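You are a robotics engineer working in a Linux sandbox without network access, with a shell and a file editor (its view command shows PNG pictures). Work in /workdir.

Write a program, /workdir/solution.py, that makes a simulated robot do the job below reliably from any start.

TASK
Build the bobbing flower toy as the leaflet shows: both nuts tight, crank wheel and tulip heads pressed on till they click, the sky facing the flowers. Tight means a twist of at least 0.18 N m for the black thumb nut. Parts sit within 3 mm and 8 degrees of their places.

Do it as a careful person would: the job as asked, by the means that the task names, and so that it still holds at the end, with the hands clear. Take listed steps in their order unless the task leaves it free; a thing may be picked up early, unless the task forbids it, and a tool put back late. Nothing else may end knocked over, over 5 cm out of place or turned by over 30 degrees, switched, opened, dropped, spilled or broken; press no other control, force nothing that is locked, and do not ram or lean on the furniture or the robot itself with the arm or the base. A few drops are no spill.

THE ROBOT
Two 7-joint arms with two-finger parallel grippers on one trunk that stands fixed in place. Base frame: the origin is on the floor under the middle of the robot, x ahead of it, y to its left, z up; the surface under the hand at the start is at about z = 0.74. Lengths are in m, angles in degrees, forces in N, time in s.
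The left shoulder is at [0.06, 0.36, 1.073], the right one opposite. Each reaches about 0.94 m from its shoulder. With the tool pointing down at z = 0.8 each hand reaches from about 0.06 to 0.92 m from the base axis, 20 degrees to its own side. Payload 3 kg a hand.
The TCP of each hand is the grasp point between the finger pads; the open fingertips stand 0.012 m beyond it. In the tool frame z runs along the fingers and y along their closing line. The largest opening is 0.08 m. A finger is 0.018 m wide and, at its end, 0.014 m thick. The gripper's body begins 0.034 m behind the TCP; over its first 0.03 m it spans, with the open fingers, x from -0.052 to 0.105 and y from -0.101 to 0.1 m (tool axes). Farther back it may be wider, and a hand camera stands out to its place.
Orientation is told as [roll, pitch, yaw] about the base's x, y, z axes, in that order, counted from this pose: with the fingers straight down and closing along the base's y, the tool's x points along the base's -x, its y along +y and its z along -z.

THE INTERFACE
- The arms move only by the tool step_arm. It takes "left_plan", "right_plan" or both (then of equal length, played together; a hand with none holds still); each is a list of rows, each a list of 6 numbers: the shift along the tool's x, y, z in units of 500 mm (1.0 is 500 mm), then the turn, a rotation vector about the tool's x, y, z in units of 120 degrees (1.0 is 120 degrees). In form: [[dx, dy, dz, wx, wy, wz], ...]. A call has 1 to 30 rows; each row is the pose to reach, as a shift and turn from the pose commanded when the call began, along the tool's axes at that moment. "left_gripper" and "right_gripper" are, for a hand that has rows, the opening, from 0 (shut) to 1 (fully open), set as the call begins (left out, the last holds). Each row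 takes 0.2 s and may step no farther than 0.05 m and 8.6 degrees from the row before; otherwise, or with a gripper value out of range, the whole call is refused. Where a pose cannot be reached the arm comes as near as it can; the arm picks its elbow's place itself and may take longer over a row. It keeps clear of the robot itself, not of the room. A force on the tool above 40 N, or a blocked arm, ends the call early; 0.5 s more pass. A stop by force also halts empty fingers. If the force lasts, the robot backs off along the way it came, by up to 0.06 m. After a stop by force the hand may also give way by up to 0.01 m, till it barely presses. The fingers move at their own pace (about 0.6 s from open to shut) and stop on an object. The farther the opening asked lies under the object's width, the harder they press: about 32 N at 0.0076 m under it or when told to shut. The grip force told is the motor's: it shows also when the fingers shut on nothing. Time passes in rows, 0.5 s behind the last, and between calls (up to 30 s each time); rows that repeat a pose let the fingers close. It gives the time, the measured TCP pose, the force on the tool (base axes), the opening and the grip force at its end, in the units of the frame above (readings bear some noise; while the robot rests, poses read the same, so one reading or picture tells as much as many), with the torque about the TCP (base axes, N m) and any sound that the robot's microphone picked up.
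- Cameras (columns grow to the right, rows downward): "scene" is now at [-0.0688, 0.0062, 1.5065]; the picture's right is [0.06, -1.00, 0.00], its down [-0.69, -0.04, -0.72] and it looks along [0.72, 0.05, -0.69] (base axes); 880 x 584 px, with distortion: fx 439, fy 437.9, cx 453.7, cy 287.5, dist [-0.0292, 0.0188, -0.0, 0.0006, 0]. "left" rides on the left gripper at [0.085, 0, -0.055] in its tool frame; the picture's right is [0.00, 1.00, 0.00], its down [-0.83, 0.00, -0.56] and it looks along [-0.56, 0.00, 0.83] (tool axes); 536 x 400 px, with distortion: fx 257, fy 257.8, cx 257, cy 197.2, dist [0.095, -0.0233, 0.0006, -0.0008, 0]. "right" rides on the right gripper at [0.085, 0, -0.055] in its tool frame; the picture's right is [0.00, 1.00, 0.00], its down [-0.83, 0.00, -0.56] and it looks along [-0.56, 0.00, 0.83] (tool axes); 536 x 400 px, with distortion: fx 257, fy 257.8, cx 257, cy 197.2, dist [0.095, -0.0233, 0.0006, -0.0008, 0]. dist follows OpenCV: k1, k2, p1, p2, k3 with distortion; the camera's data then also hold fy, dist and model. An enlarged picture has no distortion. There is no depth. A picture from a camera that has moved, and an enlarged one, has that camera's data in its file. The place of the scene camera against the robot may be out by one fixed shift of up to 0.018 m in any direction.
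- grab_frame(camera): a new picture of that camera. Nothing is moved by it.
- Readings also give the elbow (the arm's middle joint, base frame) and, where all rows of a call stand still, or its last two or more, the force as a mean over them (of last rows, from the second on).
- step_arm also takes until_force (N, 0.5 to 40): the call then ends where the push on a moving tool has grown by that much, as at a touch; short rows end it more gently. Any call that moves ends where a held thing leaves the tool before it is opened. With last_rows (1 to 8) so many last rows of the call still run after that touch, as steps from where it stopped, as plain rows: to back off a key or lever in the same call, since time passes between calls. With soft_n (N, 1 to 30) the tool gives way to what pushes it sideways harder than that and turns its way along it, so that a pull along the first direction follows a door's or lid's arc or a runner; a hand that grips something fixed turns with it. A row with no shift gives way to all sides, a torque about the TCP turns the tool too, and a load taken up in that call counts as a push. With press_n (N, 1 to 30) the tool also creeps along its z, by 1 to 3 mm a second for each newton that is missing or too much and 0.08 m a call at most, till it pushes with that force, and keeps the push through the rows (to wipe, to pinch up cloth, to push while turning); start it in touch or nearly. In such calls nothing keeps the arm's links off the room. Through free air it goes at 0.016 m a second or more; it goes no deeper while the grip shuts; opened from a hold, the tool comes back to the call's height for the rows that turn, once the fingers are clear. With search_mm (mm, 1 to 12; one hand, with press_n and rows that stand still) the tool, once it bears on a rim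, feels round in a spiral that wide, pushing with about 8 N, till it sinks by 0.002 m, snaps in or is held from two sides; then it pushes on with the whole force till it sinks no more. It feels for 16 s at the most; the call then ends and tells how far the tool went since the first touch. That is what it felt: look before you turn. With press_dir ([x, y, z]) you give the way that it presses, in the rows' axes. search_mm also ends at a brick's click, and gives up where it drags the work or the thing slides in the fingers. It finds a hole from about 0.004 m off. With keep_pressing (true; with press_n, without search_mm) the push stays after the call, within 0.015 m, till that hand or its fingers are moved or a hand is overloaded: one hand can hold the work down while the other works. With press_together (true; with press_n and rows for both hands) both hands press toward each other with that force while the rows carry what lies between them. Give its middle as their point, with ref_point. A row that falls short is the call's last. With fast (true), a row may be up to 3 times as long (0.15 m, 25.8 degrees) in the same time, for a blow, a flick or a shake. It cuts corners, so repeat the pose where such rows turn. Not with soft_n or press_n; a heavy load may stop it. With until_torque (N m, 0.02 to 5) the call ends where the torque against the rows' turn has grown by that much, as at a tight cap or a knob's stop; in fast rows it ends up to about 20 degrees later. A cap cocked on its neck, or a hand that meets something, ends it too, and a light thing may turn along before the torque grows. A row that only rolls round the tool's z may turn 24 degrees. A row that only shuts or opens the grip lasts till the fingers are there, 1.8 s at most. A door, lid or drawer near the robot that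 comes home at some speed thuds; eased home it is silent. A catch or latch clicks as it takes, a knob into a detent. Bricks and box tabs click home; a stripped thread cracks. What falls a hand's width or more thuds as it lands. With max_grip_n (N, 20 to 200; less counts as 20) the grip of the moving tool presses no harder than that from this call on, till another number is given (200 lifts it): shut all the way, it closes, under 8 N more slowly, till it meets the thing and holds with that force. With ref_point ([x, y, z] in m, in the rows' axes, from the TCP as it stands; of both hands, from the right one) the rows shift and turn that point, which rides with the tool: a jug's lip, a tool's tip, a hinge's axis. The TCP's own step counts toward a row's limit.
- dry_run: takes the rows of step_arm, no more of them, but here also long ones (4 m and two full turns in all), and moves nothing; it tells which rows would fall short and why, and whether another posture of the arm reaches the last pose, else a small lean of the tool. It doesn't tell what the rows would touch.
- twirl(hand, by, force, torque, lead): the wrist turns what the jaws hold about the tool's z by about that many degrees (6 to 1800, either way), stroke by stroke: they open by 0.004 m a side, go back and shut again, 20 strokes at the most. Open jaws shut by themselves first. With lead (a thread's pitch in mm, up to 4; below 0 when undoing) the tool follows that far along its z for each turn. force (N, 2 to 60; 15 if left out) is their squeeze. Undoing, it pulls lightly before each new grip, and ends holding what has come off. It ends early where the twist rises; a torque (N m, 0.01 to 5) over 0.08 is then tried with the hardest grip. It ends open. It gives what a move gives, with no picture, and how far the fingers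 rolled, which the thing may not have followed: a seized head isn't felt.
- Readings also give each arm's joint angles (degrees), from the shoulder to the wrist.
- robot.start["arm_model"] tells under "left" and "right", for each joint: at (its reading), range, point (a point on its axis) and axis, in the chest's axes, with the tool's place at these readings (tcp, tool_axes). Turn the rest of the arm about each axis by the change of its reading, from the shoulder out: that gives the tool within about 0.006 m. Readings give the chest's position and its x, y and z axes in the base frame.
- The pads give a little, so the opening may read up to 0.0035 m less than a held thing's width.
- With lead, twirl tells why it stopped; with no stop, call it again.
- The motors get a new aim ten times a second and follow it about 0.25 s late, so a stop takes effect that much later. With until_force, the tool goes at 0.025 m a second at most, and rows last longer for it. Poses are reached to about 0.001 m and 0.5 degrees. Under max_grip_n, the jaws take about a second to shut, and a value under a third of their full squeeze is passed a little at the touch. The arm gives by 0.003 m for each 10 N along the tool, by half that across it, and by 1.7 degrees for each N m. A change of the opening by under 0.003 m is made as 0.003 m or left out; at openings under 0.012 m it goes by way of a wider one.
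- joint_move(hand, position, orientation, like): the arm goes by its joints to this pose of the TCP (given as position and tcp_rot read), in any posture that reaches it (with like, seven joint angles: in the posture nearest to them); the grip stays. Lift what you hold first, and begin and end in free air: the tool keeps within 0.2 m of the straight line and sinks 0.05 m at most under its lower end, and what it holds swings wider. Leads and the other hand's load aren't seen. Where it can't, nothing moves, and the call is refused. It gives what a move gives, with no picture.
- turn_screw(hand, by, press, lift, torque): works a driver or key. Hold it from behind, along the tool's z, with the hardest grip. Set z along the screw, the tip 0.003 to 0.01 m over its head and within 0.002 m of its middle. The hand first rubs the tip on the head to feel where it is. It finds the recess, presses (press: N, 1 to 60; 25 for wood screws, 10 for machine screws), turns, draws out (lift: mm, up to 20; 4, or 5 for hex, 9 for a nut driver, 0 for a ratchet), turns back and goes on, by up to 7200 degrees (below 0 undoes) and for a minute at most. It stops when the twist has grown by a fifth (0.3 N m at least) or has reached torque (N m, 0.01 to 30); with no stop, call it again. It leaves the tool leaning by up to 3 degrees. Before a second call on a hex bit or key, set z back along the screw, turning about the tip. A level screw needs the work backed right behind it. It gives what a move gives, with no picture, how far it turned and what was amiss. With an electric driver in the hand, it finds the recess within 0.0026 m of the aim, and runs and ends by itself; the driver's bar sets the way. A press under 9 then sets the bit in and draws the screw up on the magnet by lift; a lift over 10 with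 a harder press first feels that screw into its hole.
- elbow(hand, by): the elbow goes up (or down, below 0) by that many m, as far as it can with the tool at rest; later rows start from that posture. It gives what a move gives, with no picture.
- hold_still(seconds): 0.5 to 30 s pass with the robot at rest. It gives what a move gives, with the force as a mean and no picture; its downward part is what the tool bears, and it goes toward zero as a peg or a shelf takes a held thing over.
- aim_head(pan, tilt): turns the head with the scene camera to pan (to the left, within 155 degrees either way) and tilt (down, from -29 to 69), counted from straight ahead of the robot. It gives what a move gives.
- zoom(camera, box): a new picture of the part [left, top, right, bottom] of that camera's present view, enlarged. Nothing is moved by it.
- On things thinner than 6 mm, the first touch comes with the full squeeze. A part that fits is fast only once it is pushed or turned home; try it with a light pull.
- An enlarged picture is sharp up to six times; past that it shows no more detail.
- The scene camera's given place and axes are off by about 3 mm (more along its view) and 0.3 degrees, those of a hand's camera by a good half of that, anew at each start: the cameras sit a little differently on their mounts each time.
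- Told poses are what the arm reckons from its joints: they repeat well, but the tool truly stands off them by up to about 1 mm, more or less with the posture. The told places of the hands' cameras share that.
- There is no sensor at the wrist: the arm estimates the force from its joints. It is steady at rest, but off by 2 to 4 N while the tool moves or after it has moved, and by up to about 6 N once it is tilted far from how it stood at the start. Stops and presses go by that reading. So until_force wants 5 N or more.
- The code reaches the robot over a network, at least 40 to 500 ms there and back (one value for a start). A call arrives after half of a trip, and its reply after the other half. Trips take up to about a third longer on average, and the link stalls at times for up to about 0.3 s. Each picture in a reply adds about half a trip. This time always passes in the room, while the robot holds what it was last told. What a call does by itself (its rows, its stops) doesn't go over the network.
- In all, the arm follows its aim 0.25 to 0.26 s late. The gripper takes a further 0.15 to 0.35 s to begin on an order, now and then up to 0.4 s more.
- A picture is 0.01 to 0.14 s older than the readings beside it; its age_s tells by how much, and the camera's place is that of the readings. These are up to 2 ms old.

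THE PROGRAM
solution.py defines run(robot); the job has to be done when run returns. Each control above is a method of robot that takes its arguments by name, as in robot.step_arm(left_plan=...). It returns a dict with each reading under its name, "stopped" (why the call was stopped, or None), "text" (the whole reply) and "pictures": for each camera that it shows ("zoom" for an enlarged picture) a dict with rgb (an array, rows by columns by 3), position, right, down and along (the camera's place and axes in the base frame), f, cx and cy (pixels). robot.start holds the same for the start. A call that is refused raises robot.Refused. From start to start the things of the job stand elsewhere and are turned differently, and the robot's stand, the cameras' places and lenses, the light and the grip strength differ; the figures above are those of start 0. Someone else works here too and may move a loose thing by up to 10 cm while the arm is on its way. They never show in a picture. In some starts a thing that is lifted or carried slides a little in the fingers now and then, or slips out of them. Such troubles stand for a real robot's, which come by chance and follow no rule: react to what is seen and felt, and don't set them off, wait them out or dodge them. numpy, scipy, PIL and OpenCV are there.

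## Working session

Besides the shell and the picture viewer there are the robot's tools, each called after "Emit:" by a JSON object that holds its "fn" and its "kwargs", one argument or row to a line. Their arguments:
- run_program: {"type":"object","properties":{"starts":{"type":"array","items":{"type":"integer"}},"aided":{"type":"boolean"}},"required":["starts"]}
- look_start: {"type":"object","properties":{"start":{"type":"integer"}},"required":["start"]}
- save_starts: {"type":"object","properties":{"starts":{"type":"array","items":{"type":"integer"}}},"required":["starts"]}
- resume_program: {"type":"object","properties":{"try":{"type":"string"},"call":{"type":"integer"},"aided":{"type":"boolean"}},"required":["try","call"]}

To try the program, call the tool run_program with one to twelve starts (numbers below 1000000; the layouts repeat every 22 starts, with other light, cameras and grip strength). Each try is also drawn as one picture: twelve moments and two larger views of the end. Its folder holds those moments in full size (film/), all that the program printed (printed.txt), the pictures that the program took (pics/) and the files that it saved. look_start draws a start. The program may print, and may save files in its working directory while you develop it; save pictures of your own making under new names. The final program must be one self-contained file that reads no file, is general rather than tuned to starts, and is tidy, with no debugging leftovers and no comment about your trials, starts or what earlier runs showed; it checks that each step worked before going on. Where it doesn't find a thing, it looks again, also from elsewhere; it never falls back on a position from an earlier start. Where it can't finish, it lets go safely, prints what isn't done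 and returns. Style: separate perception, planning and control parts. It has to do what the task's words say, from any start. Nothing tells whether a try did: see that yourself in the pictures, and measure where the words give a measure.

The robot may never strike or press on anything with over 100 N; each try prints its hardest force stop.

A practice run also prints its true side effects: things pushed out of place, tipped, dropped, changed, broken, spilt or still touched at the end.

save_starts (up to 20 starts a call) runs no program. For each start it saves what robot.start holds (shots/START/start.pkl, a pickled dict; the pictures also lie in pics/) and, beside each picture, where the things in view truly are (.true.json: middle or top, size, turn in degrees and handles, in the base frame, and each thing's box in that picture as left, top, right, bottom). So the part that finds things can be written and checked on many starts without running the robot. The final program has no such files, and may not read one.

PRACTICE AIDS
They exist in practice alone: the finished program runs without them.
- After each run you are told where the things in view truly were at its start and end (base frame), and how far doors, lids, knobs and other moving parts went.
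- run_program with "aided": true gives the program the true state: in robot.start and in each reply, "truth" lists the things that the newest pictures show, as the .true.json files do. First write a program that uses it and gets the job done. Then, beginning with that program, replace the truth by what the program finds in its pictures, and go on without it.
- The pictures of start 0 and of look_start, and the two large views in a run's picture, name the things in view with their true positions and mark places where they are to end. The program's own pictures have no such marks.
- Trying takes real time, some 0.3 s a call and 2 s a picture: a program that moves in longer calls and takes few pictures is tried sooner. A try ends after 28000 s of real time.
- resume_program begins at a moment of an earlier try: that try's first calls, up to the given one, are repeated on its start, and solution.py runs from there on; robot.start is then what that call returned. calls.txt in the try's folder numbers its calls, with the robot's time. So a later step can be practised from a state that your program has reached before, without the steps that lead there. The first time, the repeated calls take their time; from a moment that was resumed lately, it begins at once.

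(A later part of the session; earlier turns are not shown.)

```bash
cd /workdir && wc -l src/*.py dev/*.py tools/*.py && cat src/10_geometry.py src/20_shapes.py
```

```text
   104 src/10_geometry.py
   244 src/20_shapes.py
   119 src/25_things.py
   312 src/30_vision.py
   120 src/35_world.py
   363 src/50_planning.py
   122 src/60_control.py
   301 src/70_job.py
    24 src/80_steps.py
     9 dev/build.py
    83 dev/dbg.py
  1709 dev/flower.py
    58 dev/lib0.py
    94 dev/models0.py
    26 dev/s1.py
    26 dev/s2.py
    41 dev/survey.py
     7 dev/t1.py
    41 tools/ba.py
    45 tools/data.py
    24 tools/dry.py
    18 tools/grid.py
    23 tools/label.py
    13 tools/mont.py
     9 tools/ov.py
    12 tools/shots.py
    11 tools/top.py
    34 tools/worlds.py
  3992 total
"""Builds the bobbing flower toy as its leaflet shows.

The file has six parts: geometry, the shapes of the things, perception, planning, control and the job.
Poses are 4 x 4 matrices in the robot's base frame, in metres; shapes are written in millimetres.
"""
import copy
import itertools

import cv2
import numpy as np
from scipy.spatial import cKDTree
from scipy.spatial.transform import Rotation

# ======================================================================================================
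# Geometry
# ======================================================================================================

MM = 0.001
X, Y, Z = np.eye(3)
TABLE = 0.74


def unit(v):
    v = np.asarray(v, float)
    return v / np.maximum(np.linalg.norm(v, axis=-1, keepdims=True), 1e-12)


def norm(v):
    return float(np.linalg.norm(v))


def wrap(angle):
    return (angle + 180.0) % 360.0 - 180.0


def angle_between(a, b):
    return float(np.degrees(np.arccos(np.clip(unit(a) @ unit(b), -1, 1))))


def heading(v):
    return float(np.degrees(np.arctan2(v[1], v[0])))


def shift(*offset):
    T = np.eye(4)
    T[:3, 3] = np.ravel(offset)
    return T


def turn(axis, degrees):
    """A turn about an axis through the origin."""
    T = np.eye(4)
    T[:3, :3] = cv2.Rodrigues(unit(axis) * np.radians(degrees))[0]
    return T


def turn_about(point, rotation):
    """The same turn, about a point."""
    return shift(point) @ rotation @ shift(-np.asarray(point))


def turn_onto(a, b):
    """The smallest turn that takes the direction a to the direction b."""
    axis = np.cross(a, b)
    if norm(axis) < 1e-9:
        axis = np.cross(a, X if abs(unit(a)[0]) < 0.9 else Y)
    return turn(axis, angle_between(a, b))


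def turn_vector(T):
    """The rotation vector of a pose, in degrees."""
    return Rotation.from_matrix(T[:3, :3]).as_rotvec(degrees=True)


def twist(six):
    """The pose for a shift and a rotation vector in radians."""
    return shift(six[:3]) @ turn(six[3:], np.degrees(norm(six[3:])))


def inverse(T):
    out = np.eye(4)
    out[:3, :3] = T[:3, :3].T
    out[:3, 3] = -T[:3, :3].T @ T[:3, 3]
    return out


def apply(T, points):
    return np.asarray(points, float) @ T[:3, :3].T + T[:3, 3]


def at(T):
    return T[:3, 3].copy()


def at_mm(x, y, z):
    return shift(x * MM, y * MM, z * MM)


def grid(*axes):
    return np.array(list(itertools.product(*axes)), float)


def steps(low, high, step):
    return np.linspace(low, high, int(round((high - low) / step)) + 1)


# ======================================================================================================
# Shapes
# ======================================================================================================

CLOTH, WOOD, DARK, GREEN, LIME, BLUE, ORANGE, RED, YELLOW, PURPLE, WHITE, AZURE, PLAIN = range(13)


class Loft:
    """A surface spanned by rings of equally many points (mm), with one paint for each band between two rings."""

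    def __init__(self, rings, paints, place=None, inlay=False):
        rings = np.asarray(rings, float) * MM
        if place is not None:
            rings = apply(place, rings)
        bands, n = len(rings) - 1, rings.shape[1]
        ahead = np.roll(rings, -1, axis=1)
        self.quads = np.stack([rings[:-1], ahead[:-1], ahead[1:], rings[1:]], axis=2).reshape(-1, 4, 3)
        self.paint = np.repeat(np.broadcast_to(paints, bands), n)
        self.inlay = inlay
        face = np.arange(bands * n).reshape(bands, n)
        rimmed = np.vstack([-np.ones((1, n), int), face, -np.ones((1, n), int)])
        self.edges = np.vstack([np.stack([rings, ahead], axis=2).reshape(-1, 2, 3),
                                np.stack([rings[:-1], rings[1:]], axis=2).reshape(-1, 2, 3)])
        self.sides = np.vstack([np.stack([rimmed[:-1], rimmed[1:]], axis=2).reshape(-1, 2),
                                np.stack([np.roll(face, 1, axis=1), face], axis=2).reshape(-1, 2)])

    def moved(self, T):
        twin = copy.copy(self)
        twin.quads, twin.edges = apply(T, self.quads), apply(T, self.edges)
        return twin


class Shape:
    """Several lofts as one rigid thing: faces and edges to look for, boxes and points to keep clear of."""

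    def __init__(self, *lofts):
        self.lofts = lofts
        firsts = np.cumsum([0] + [len(loft.quads) for loft in lofts])
        self.quads = np.vstack([loft.quads for loft in lofts])
        self.paint = np.concatenate([loft.paint for loft in lofts])
        self.inlay = np.concatenate([np.full(len(loft.quads), loft.inlay) for loft in lofts])
        across = np.cross(self.quads[:, 2] - self.quads[:, 0], self.quads[:, 3] - self.quads[:, 1])
        self.normal, self.areas = unit(across), np.linalg.norm(across, axis=1) / 2
        self.centre = self.quads.mean(axis=1)
        self.edges = np.vstack([loft.edges for loft in lofts])
        self.sides = np.vstack([np.where(loft.sides < 0, -1, loft.sides + first)
                                for loft, first in zip(lofts, firsts)])
        solid = [loft.quads.reshape(-1, 3) for loft in lofts if not loft.inlay]
        self.boxes = np.array([[points.min(axis=0), points.max(axis=0)] for points in solid])
        self.corners = grid(*zip(self.boxes[:, 0].min(axis=0), self.boxes[:, 1].max(axis=0)))
        self.middle = self.corners.mean(axis=0)
        self.radius = norm(self.corners[0] - self.middle)
        self._cloud = None

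    @property
    def cloud(self):
        """Points on the surface, about 3 mm apart."""
        if self._cloud is None:
            patches = []
            for a, b, c, d in self.quads[~self.inlay]:
                s = np.linspace(0, 1, 2 + int(max(norm(b - a), norm(c - d)) / 0.003))[:, None, None]
                t = np.linspace(0, 1, 2 + int(max(norm(d - a), norm(c - b)) / 0.003))[None, :, None]
                patches.append(((a + (b - a) * s) * (1 - t) + (d + (c - d) * s) * t).reshape(-1, 3))
            points = np.vstack(patches)
            outermost_first = points[np.argsort(-np.linalg.norm(points - self.middle, axis=1))]
            kept = np.unique(np.round(outermost_first / 0.003).astype(int), axis=0, return_index=True)[1]
            self._cloud = outermost_first[kept]
        return self._cloud


def joined(placed):
    return Shape(*[loft.moved(T) for shape, T in placed for loft in shape.lofts])


def ring(outline, z):
    outline = np.asarray(outline, float)
    return np.column_stack([outline, np.broadcast_to(z, len(outline))])


def circle(radius, n=24, centre=(0, 0)):
    a = np.arange(n) * 2 * np.pi / n
    radius = np.asarray(radius, float) * 2 / (1 + np.cos(np.pi / n))
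    return np.column_stack([radius * np.cos(a), radius * np.sin(a)]) + centre


def rectangle(length, width, centre=(0, 0), rounding=0.0):
    arc = np.radians([0, 30, 60, 90] if rounding else [0])
    points = [(sx * (length / 2 - rounding) + rounding * np.cos(a + k * np.pi / 2),
               sy * (width / 2 - rounding) + rounding * np.sin(a + k * np.pi / 2))
              for k, (sx, sy) in enumerate([(1, 1), (-1, 1), (-1, -1), (1, -1)]) for a in arc]
    return np.array(points) + centre


def prism(outline, low, high, paints, place=None):
    """A star-shaped, counter-clockwise outline drawn out along z; paints are for bottom, side and top."""
    hub = np.broadcast_to(np.mean(outline, axis=0), np.shape(outline))
    return Loft([ring(hub, low), ring(outline, low), ring(outline, high), ring(hub, high)], paints, place)


def lathe(profile, paints, place=None, n=24):
    """A body of revolution from (radius, z) pairs that run outward along the bottom, up, and back in."""
    return Loft([ring(circle(r, n), z) for r, z in profile], paints, place)


def lobed(profile, paints, lobes):
    """A body of revolution from (radius, depth of its lobes, z) triples."""
    wave = np.cos(np.arange(6 * lobes) * np.pi / 3)
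    return Loft([ring(circle(r + depth * wave, len(wave)), z) for r, depth, z in profile], paints)


def inlay(outline, z, paint, place=None):
    """A patch, such as the mouth of a hole, that shows through the face just above it."""
    hub = np.broadcast_to(np.mean(outline, axis=0), np.shape(outline))
    return Loft([ring(outline, z), ring(hub, z)], paint, place, inlay=True)


ALONG_X = turn(Y, 90) @ turn(Z, 90)   # takes an outline's x, y to y, z and draws it out along x
UPRIGHT = turn(X, 90)                 # takes an outline's x, y to x, z and draws it out along -y
SIDES = (-1, 1)
HALF_TURN = turn(Z, 180)
STUDS = ((-92, -20), (92, 20))


def base_shape():
    mouths = [rectangle(12.5, 40.8, (115 * side, 0)) for side in SIDES]
    mouths += [rectangle(60.8, 6.7, (30, -50)), rectangle(90.8, 6.7, (0, 52)), circle(4.15, 12, (-85, -48))]
    studs = [lathe([(3, 20), (3, 85), (3, 115.5), (1.8, 117), (0, 117)], [PLAIN, WHITE, WHITE, WHITE],
                   at_mm(*stud, 0), 12) for stud in STUDS]
    return Shape(prism(rectangle(289.6, 131.6, rounding=5), 0, 20, WOOD), *studs,
                 *[inlay(mouth, 19.1, DARK) for mouth in mouths])


def wall_shape():
    prong = np.array([(5.8, 47), (27.6, 47), (27.6, 85.6), (9.2, 85.6), (5.8, 80)])
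    outlines = [rectangle(55.2, 32.6, (0, 30.7)), rectangle(39.2, 14, (0, 7.4)), prong, prong[::-1] * (-1, 1)]
    return Shape(*[prism(outline, -6, 6, [BLUE, WOOD, BLUE], ALONG_X) for outline in outlines])


def camshaft_shape():
    shaft = lathe([(0, -126.5), (4, -126.5), (5, -125.5), (5, 139.5), (4, 140.5), (0, 140.5)], WOOD, ALONG_X, 16)
    collars = [lathe([(0, -2.1), (8.7, -2.1), (8.7, 2.1), (0, 2.1)], WOOD, at_mm(105.6 * side, 0, 0) @ ALONG_X, 16)
               for side in SIDES]
    cams = [lathe([(0, -8.1), (16.1, -8.1), (16.9, -7.3), (16.9, 7.3), (16.1, 8.1), (0, 8.1)], ORANGE,
                  turn(X, -120 * k) @ at_mm(52 * k, 0, 5) @ ALONG_X) for k in (-1, 0, 1)]
    return Shape(shaft, *collars, *cams)


def deck_shape():
    bushes = [lathe([(9, 12), (9, 25.3), (8.2, 26.1), (6, 26.1), (4.2, 24.3), (4.2, 12), (0, 12)],
                    [WOOD] * 4 + [DARK] * 2, at_mm(52 * k, 0, 0), 20) for k in (-1, 0, 1)]
    holes = [inlay(circle(3.3, 12, stud), 12, DARK) for stud in STUDS]
    return Shape(prism(rectangle(255.6, 55.7, rounding=4.7), 0, 12, [WOOD, WOOD, GREEN]), *bushes, *holes)


def nut_shape():
    return Shape(lobed([(3.3, 0, 0), (4.9, 0, 0), (11.5, 0.7, 0), (13.1, 0.7, 1.5), (13.1, 0.7, 14.5), (11.5, 0.7, 16),
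                        (4.9, 0, 16), (3.3, 0, 16), (3.3, 0, 0)], [WOOD] + [DARK] * 5 + [WOOD, PLAIN], 8))


def crank_shape():
    corners = np.radians(22.5 + 45 * np.arange(8))
    return Shape(prism(26.05 * np.column_stack([np.cos(corners), np.sin(corners)]), 0, 17.5, RED, ALONG_X),
                 lathe([(5.8, 17.5), (5.8, 38), (4.6, 39.2), (0, 39.2)], WOOD, at_mm(0, 0, 14.3) @ ALONG_X, 16))


def stem_shape(length):
    return Shape(lathe([(0, 0), (2.9, 0), (3.85, 1), (3.85, length - 0.7), (2.9, length + 0.3), (0, length + 0.3)],
                       GREEN, n=16),
                 lathe([(0, -3), (7.25, -3), (7.25, 0), (0, 0)], GREEN, at_mm(0, 0, length - 44), 16))


def leaf_shape():
    edge = [(7, 5.6), (11, 6.9), (15, 7), (19, 5.6), (22, 3.3)]
    blade = [(x, -y) for x, y in edge] + [(24.2, 0)] + edge[::-1]
    hub = lathe([(4.3, 0), (8.9, 0), (8.9, 14.3), (8.2, 15), (4.3, 15), (4.3, 0)], [LIME] * 4 + [PLAIN])
    return Shape(hub, prism(blade, 0, 3.5, LIME), prism(blade, 0, 3.5, LIME, HALF_TURN))


def tulip_shape(paint):
    return Shape(lobed([(0, 0, 0), (9.4, 0, 0), (12.6, 0, 3), (15.1, 0, 7), (16.6, 0.2, 12), (16.7, 0.5, 18),
                        (15.8, 1, 25), (13.9, 1.4, 30.9), (11.7, 1.4, 30.9), (9, 0, 18), (0, 0, 18)],
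                       [paint] * 8 + [PLAIN] * 2, 5))


def toadstool_shape():
    return Shape(lathe([(0, 0), (3, 0), (4, 1), (4, 14), (7.05, 14), (7.05, 31), (0, 31)], WHITE, n=16),
                 lathe([(0, 31), (15.6, 31), (17, 33.5), (16, 39), (12.7, 43), (9.8, 46), (4, 47.6), (0, 48)], RED))


def fence_shape():
    picket = np.array([(-6, 20), (6, 20), (6, 44.5), (0, 52.5), (-6, 44.5)])
    outlines = [rectangle(132, 14.2, (0, 21.1)), rectangle(60, 14, (0, 7))] + [picket + (20 * k, 0) for k in range(-3, 4)]
    return Shape(*[prism(outline, -3, 3, WHITE, UPRIGHT) for outline in outlines])


def sky_shape():
    a = np.linspace(1.08, -1.08, 15)
    arch = np.vstack([[(-94.7, 90), (94.7, 90)], np.column_stack([107.4 * np.sin(a), 98.2 + 107.7 * np.cos(a)])])
    panels = [(arch, AZURE), (rectangle(189.4, 30, (0, 75)), PLAIN), (rectangle(189.4, 46, (0, 37)), LIME),
              (rectangle(90, 14, (0, 7)), LIME)]
    return Shape(*[prism(outline, -3, 3, [WOOD, WOOD, paint], UPRIGHT) for outline, paint in panels],
                 inlay(circle(21.1, 24, (43.7, 155)), 3, YELLOW, UPRIGHT))


def block_shape(length, width, height, centre=(0, 0)):
    return Shape(prism(rectangle(length, width, centre, 4), 0, height, WOOD))


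def cradle_shape():
    posts = [prism(rectangle(10, 14, (82 * u, 13 * v)), 0, 41, WOOD) for u in SIDES for v in SIDES]
    return Shape(prism(rectangle(188.5, 43, rounding=3), 0, 9, WOOD), *posts)


def leaflet_shape():
    return Shape(*[prism(rectangle(420, high - low, (0, (high + low) / 2)), -1, 1, paint, turn(X, -30) @ UPRIGHT)
                   for low, high, paint in ((0, 100, WHITE), (100, 297, PLAIN))])


def finger_shape():
    """One finger as its own camera sees it, with its pad's face at y = 0."""
    def block(upper, lower, paint):
        rings = [ring([(x - 0.45, near), (x - 0.45, far), (-x - 0.45, far), (-x - 0.45, near)], z)
                 for z, near, far, x in (upper, lower)]
        return Loft([rings[0] * 0 + rings[0].mean(axis=0), *rings, rings[1] * 0 + rings[1].mean(axis=0)], paint)

    return Shape(block((-5.25, -0.3, 3, 9.15), (9.6, -0.3, 3, 9), PLAIN),
                 block((-5.25, 3, 9.43, 9.15), (9.6, 3, 9.45, 9), DARK),
                 block((-5.25, 9.43, 14.44, 9.15), (9.6, 9.45, 14.3, 9), WHITE),
                 block((-26, 16, 26, 10.5), (-5.25, 8.4, 15.4, 9.45), PLAIN))


# The hand behind its fingers, as boxes in the tool frame: x from, to, y from, to, z from, to.
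HAND_BOXES = MM * np.array([(-20, 20, -101, 101, -64, -34), (-24, 24, -104, 104, -112, -64),
                            (-53, -20, -17, 17, -82, -44), (74, 109, -13, 13, -84, -49), (24, 80, -7, 7, -100, -70),
                            (-46, 46, -46, 46, -250, -108), (0, 75, -92, 92, -152, -113)]
                           ).reshape(-1, 3, 2).transpose(0, 2, 1)
FINGER_BOXES = MM * np.array([(-9, 9, 0, 14.5, -5, 12), (-9.5, 9.5, 8, 19, -12, -5), (-10, 10, 10, 23, -18, -12),
                              (-10.5, 10.5, 10, 26.5, -30, -18), (-10.5, 10.5, 0, 26.5, -34, -30)]
                             ).reshape(-1, 3, 2).transpose(0, 2, 1)
FINGER = finger_shape()
HAND = Shape(*[prism(rectangle(*(high - low)[:2], (high + low)[:2] / 2), low[2], high[2], PLAIN)
               for low, high in HAND_BOXES / MM])
```

```bash
cd /workdir && cat src/25_things.py src/35_world.py
```

```text
class Kind:
    """A sort of part.

    rests:  the ways it can lie on a table, each with the turn (degrees) after which it looks the same again.
    twins:  the motions that bring it onto itself.
    holds:  where two fingers can take it, twins aside: (point in mm, closing line, width in mm, cost)."""

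    def __init__(self, name, shape, rests, twins=(np.eye(4),), holds=()):
        self.name, self.shape, self.twins, self.holds = name, shape, np.array(twins), holds
        self.rests = [(self.on_table(T), period) for T, period in rests]
        self.is_round = len(twins) >= 24

    def on_table(self, T):
        points, middle = apply(T, self.shape.quads.reshape(-1, 3)), apply(T, self.shape.middle)
        return shift(-middle[0], -middle[1], TABLE - points[:, 2].min()) @ T

    def like(self, pose, other):
        """The twin of a pose that comes nearest to another pose."""
        twin = max(pose @ self.twins, key=lambda T: np.trace(T[:3, :3].T @ other[:3, :3]))
        return twin @ turn(Z, heading(twin[:3, :3].T @ other[:3, 0]) * self.is_round)


def spins(axis, step):
    return [turn(axis, angle) for angle in range(0, 360, step)]


def axial_holds(width, costs, lines=(Y,)):
    """Holds across a thing's z axis, from the cost of each height."""
    return [((0, 0, z), line, width, cost) for z, cost in costs.items() for line in lines]


def stem_kind(name, length):
    return Kind(name, stem_shape(length), [(turn(Y, 90 + 190 / (length - 45)), 360), (turn(Y, 85.7), 360)], spins(Z, 15),
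                axial_holds(7.7, {length - 10: 0.5, length - 18: 0.1, length - 27: 0}))


def tulip_kind(name, paint):
    return Kind(name, tulip_shape(paint), [(STANDING, 72), (turn(X, 180), 72), (turn(Y, 75), 360), (turn(Y, 105), 360)],
                spins(Z, 15), axial_holds(33.4, {14: 0, 18: 0.3}))


STANDING = np.eye(4)
BASE = Kind("base", base_shape(), [(STANDING, 360)])
LEAFLET = Kind("leaflet", leaflet_shape(), [(STANDING, 360)])
WALL = Kind("wall", wall_shape(), [(STANDING, 180), (turn(Y, 90), 360), (turn(X, 90), 360)], spins(Z, 180),
            axial_holds(55.2, {58: 0, 66: 0.2, 74: 0.6, 40: 0.5})
            + [((0, 18, z), X, 12, cost) for z, cost in ((60, 0.5), (68, 0.7), (75, 1))])
CAMSHAFT = Kind("camshaft", camshaft_shape(), [(turn(X, angle), 360) for angle in range(0, 360, 60)],
                holds=[((x, 0, 0), T[:3, 1], 10, 0) for x in (-26, 26) for T in spins(X, 15)[:12]])
DECK = Kind("deck", deck_shape(), [(STANDING, 180), (turn(X, 90), 360)], spins(Z, 180),
            [((x, 0, z), Y, 55.7, x / 40 + z / 10 - 1) for x in (0, 20) for z in (10, 12, 14)])
NUT = Kind("nut", nut_shape(), [(STANDING, 45), (turn(X, 90) @ turn(Z, 22.5), 180)],
           [T @ flip for T in spins(Z, 15) for flip in (STANDING, turn_about((0, 0, 8 * MM), turn(X, 180)))],
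           axial_holds(26.5, {8: 0, 11: 0.1, 13.5: 0.6}))
CRANK = Kind("crank wheel", crank_shape(),
             [(turn(X, angle), 360) for angle in (0, 90, 180, 270)] + [(turn(Y, -90), 360), (turn(Y, 60), 360)],
             holds=[(apply(T, (x, 0, z)), T[:3, 1], 48, abs(z) / 10 + abs(x - 9) / 10)
                    for T in spins(X, 45)[:4] for x in (9, 13.5) for z in (-4, 0, 4)])
LEAF = Kind("leaf pair", leaf_shape(), [(STANDING, 180), (turn(X, 180), 180), (turn(X, 90), 360)], spins(Z, 180),
            axial_holds(17.8, {8: 0, 11: 0.1, 13.5: 0.6}, [turn(Z, angle)[:3, 1] for angle in range(-45, 60, 15)]))
TOADSTOOL = Kind("toadstool", toadstool_shape(), [(turn(Y, 69), 360), (turn(Y, 150), 360), (STANDING, 1)], spins(Z, 15),
                 axial_holds(34, {34: 0}))
FENCE = Kind("fence", fence_shape(), [(turn(X, 90), 360), (STANDING, 180)], spins(Z, 180))
SKY = Kind("sky", sky_shape(), [(turn(X, 90), 360), (turn(X, -90), 360)],
           holds=[((side * x, 0, z), Y, 6, 0) for side in SIDES
                  for x, z in ((84, 60), (84, 90), (84, 120), (83, 145), (68, 166), (48, 182), (25, 192))])
STEM_LENGTHS = (122, 146, 100)
STEMS = [stem_kind(f"{name} stem", length) for name, length in zip(("medium", "long", "short"), STEM_LENGTHS)]
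TULIPS = [tulip_kind("red tulip", RED), tulip_kind("yellow tulip", YELLOW), tulip_kind("purple tulip", PURPLE)]

# The holders that the kit comes in, and what stands where in them.
RACKS = [
    (Kind("cradle", cradle_shape(), [(STANDING, 360)]), [(CAMSHAFT, at_mm(0, 0, 32.8))]),
    (Kind("wall rack", block_shape(170, 76, 22), [(STANDING, 360)]),
     [(WALL, at_mm(-59, 0, 8)), (WALL, at_mm(-1, 0, 8)), (CRANK, at_mm(43.3, 0, 32))]),
    (Kind("sky rack", block_shape(200, 99.5, 22), [(STANDING, 360)]),
     [(FENCE, at_mm(0, -27.3, 8)), (SKY, at_mm(0, 28, 8) @ turn(X, -3.8))]),
    (Kind("stem rack", block_shape(190, 49.6, 34), [(STANDING, 360)]),
     [(TOADSTOOL, at_mm(-69, 0, 20)), (STEMS[1], at_mm(-23, 0, 8)), (STEMS[2], at_mm(23, 0, 8)),
      (STEMS[0], at_mm(69, 0, 8))]),
]
LOOSE = [DECK, *TULIPS, NUT, NUT, LEAF, LEAF, LEAF]


class Thing:
    """One thing on the table. It rides on its parent: a rack, the toy, a hand or nothing."""

    def __init__(self, kind, local=None, parent=None):
        self.kind, self.shape, self.local, self.parent = kind, kind.shape, local, parent

    @property
    def root(self):
        return self.parent.root if isinstance(self.parent, Thing) else self

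    @property
    def known(self):
        return self.root.local is not None

    @property
    def pose(self):
        return self.local if self.parent is None else self.parent.pose @ self.local

    @pose.setter
    def pose(self, T):
        self.local = T if self.parent is None else inverse(self.parent.pose) @ T

    @property
    def middle(self):
        return apply(self.pose, self.shape.middle)

    def attach(self, parent, pose=None):
        pose = self.pose if pose is None else pose
        self.parent = parent
        self.pose = pose

    def forget(self):
        self.parent = self.local = None


class World:
    """Where everything is believed to be."""

    def __init__(self):
        self.base, self.leaflet = Thing(BASE), Thing(LEAFLET)
        self.racks = [Thing(kind) for kind, _ in RACKS]
        racked = [Thing(kind, T, rack) for rack, (_, contents) in zip(self.racks, RACKS) for kind, T in contents]
        self.things = [self.base, self.leaflet, *self.racks, *racked, *[Thing(kind) for kind in LOOSE]]

    def of_kind(self, kind):
        return [thing for thing in self.things if thing.kind is kind]

    def placed(self, without=()):
        return [(thing.shape, thing.pose) for thing in self.things if thing.known and thing not in without]

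    def clouds(self, without=()):
        return [apply(T, shape.cloud) for shape, T in self.placed(without)]

    def group(self, root, without=()):
        """A thing that stands by itself, with all that rides on it."""
        return [thing for thing in self.things if thing.root is root and thing not in without]

    def group_shape(self, root, without=()):
        def within(thing):
            return np.eye(4) if thing is root else within(thing.parent) @ thing.local

        group = self.group(root, without)
        return joined([(thing.shape, within(thing)) for thing in group]) if len(group) > 1 else root.shape


# How far a pose may be off, in mm along and degrees about a frame's axes.
FLAT = (10, 10, 0.6, 0.2, 0.2, 10)
FREE = (12, 12, 8, 15, 15, 15)
HELD = (3, 1, 3, 1.5, 6, 1.5)

WORK_AREA = ((0.78, 0.0), (0.28, 0.5))


def trusted(guess):
    return guess is not None and guess.support > 0.5 and guess.points >= 20


def search(shape, rests, views, area, known, spread=FLAT, yaws=None):
    """The best guess of a shape that rests in one of the given ways in an area: (centre, half its extent)."""
    (centre, half), guesses = area, []
    step = float(np.clip(shape.radius / 8, 0.003, 0.005))
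    step_turn = float(np.clip(np.degrees(2 * step / shape.radius), 3, 15))
    offsets = grid(steps(-half[0], half[0], step), steps(-half[1], half[1], step), [0])
    poses = [shift(centre[0], centre[1], 0) @ turn(Z, yaw) @ T for T, period in rests
             for yaw in (np.arange(0, period, step_turn) if yaws is None else steps(*yaws, step_turn))]
    for score, T in scan(views[0], shape, poses, offsets, step, known):
        if score > 0.1 and (not guesses or score > 0.7 * guesses[0][0]):
            guess = Guess(shape, T, shift(apply(T, shape.middle)), spread)
            fit([guess], views, known, 1.5 * step)
            middle = apply(guess.pose, shape.middle)
            if all(other is not shape or norm(apply(B, other.middle) - middle) > 0.012 for other, B in known):
                guesses.append((score, guess))
    return max(guesses, key=lambda found: found[0] + found[1].support, default=(0, None))[1]


def find(world, root, views):
    """Looks all over the work area for a thing that stands by itself; first as a kit is laid out, then anyhow."""
    shape, known = world.group_shape(root), world.placed(world.group(root))
    facing = (-135, -45) if root.shape.radius > 0.09 else None
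    guess = search(shape, root.kind.rests[:1], views, WORK_AREA, known, FLAT, facing)
    if not trusted(guess) or guess.support < 0.65:
        other = search(shape, root.kind.rests, views, WORK_AREA, known, FREE if root.kind.holds else FLAT)
        guess = other if not trusted(guess) or (trusted(other) and other.support > guess.support + 0.1) else guess
    if trusted(guess):
        root.pose = guess.pose
    return trusted(guess)


def track(world, root, views, without=(), spread=FLAT, far=0.03):
    """Corrects the pose of a thing that stands by itself from near views; False if it isn't about there."""
    shape, known = world.group_shape(root, without), world.placed(world.group(root, without))
    frame = shift(apply(root.pose, shape.middle))
    guess = Guess(shape, root.pose, frame, spread)
    fit([guess], views, known, 0.004)
    if not trusted(guess) or guess.support < 0.7:
        span = min(np.degrees(far / shape.radius), 90)
        other = search(shape, [(shift(-frame[0, 3], -frame[1, 3], 0) @ root.pose, 0)], views, (at(frame), (far, far)),
                       known, spread, (-span, span))
        guess = other if trusted(other) and other.support > guess.support + 0.05 else guess
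    if trusted(guess):
        root.pose = guess.pose
    return trusted(guess)


def refit(world, thing, views, spread, frame=None, reach=0.003):
    """A guess of one thing's pose, made from where it is believed to be."""
    guess = Guess(thing.shape, thing.pose, shift(thing.middle) if frame is None else frame, spread)
    fit([guess], views, world.placed([thing]), reach)
    return guess


def track_held(world, thing, tool, views):
    """Corrects how a thing lies in the fingers, between which it may have slid or swung."""
    guess = refit(world, thing, views, HELD, tool)
    if not trusted(guess) or guess.support < 0.7:
        known = world.placed([thing])
        poses = [tool @ turn(Y, angle) @ thing.local for angle in steps(-45, 45, 5)]
        offsets = grid(steps(-0.04, 0.04, 0.002), [0], steps(-0.04, 0.04, 0.002)) @ tool[:3, :3].T
        for _, T in scan(views[0], thing.shape, poses, offsets, 0.002, known):
            other = Guess(thing.shape, T, tool, HELD)
            fit([other], views, known, 0.003)
            guess = other if trusted(other) and other.support > guess.support + 0.05 else guess
    if trusted(guess):
        thing.pose = guess.pose
    return trusted(guess)


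def mount_error(view, fingers):
    """How far a hand's camera sits from its told place, judged by its own fingers."""
    view.hands, view.slack = [], 0.004
    guesses = [Guess(shape, T, T, np.zeros(6)) for shape, T in fingers]
    error = fit(guesses, [view], reach=0.006)[view.name]
    return error if all(trusted(guess) for guess in guesses) else None
```

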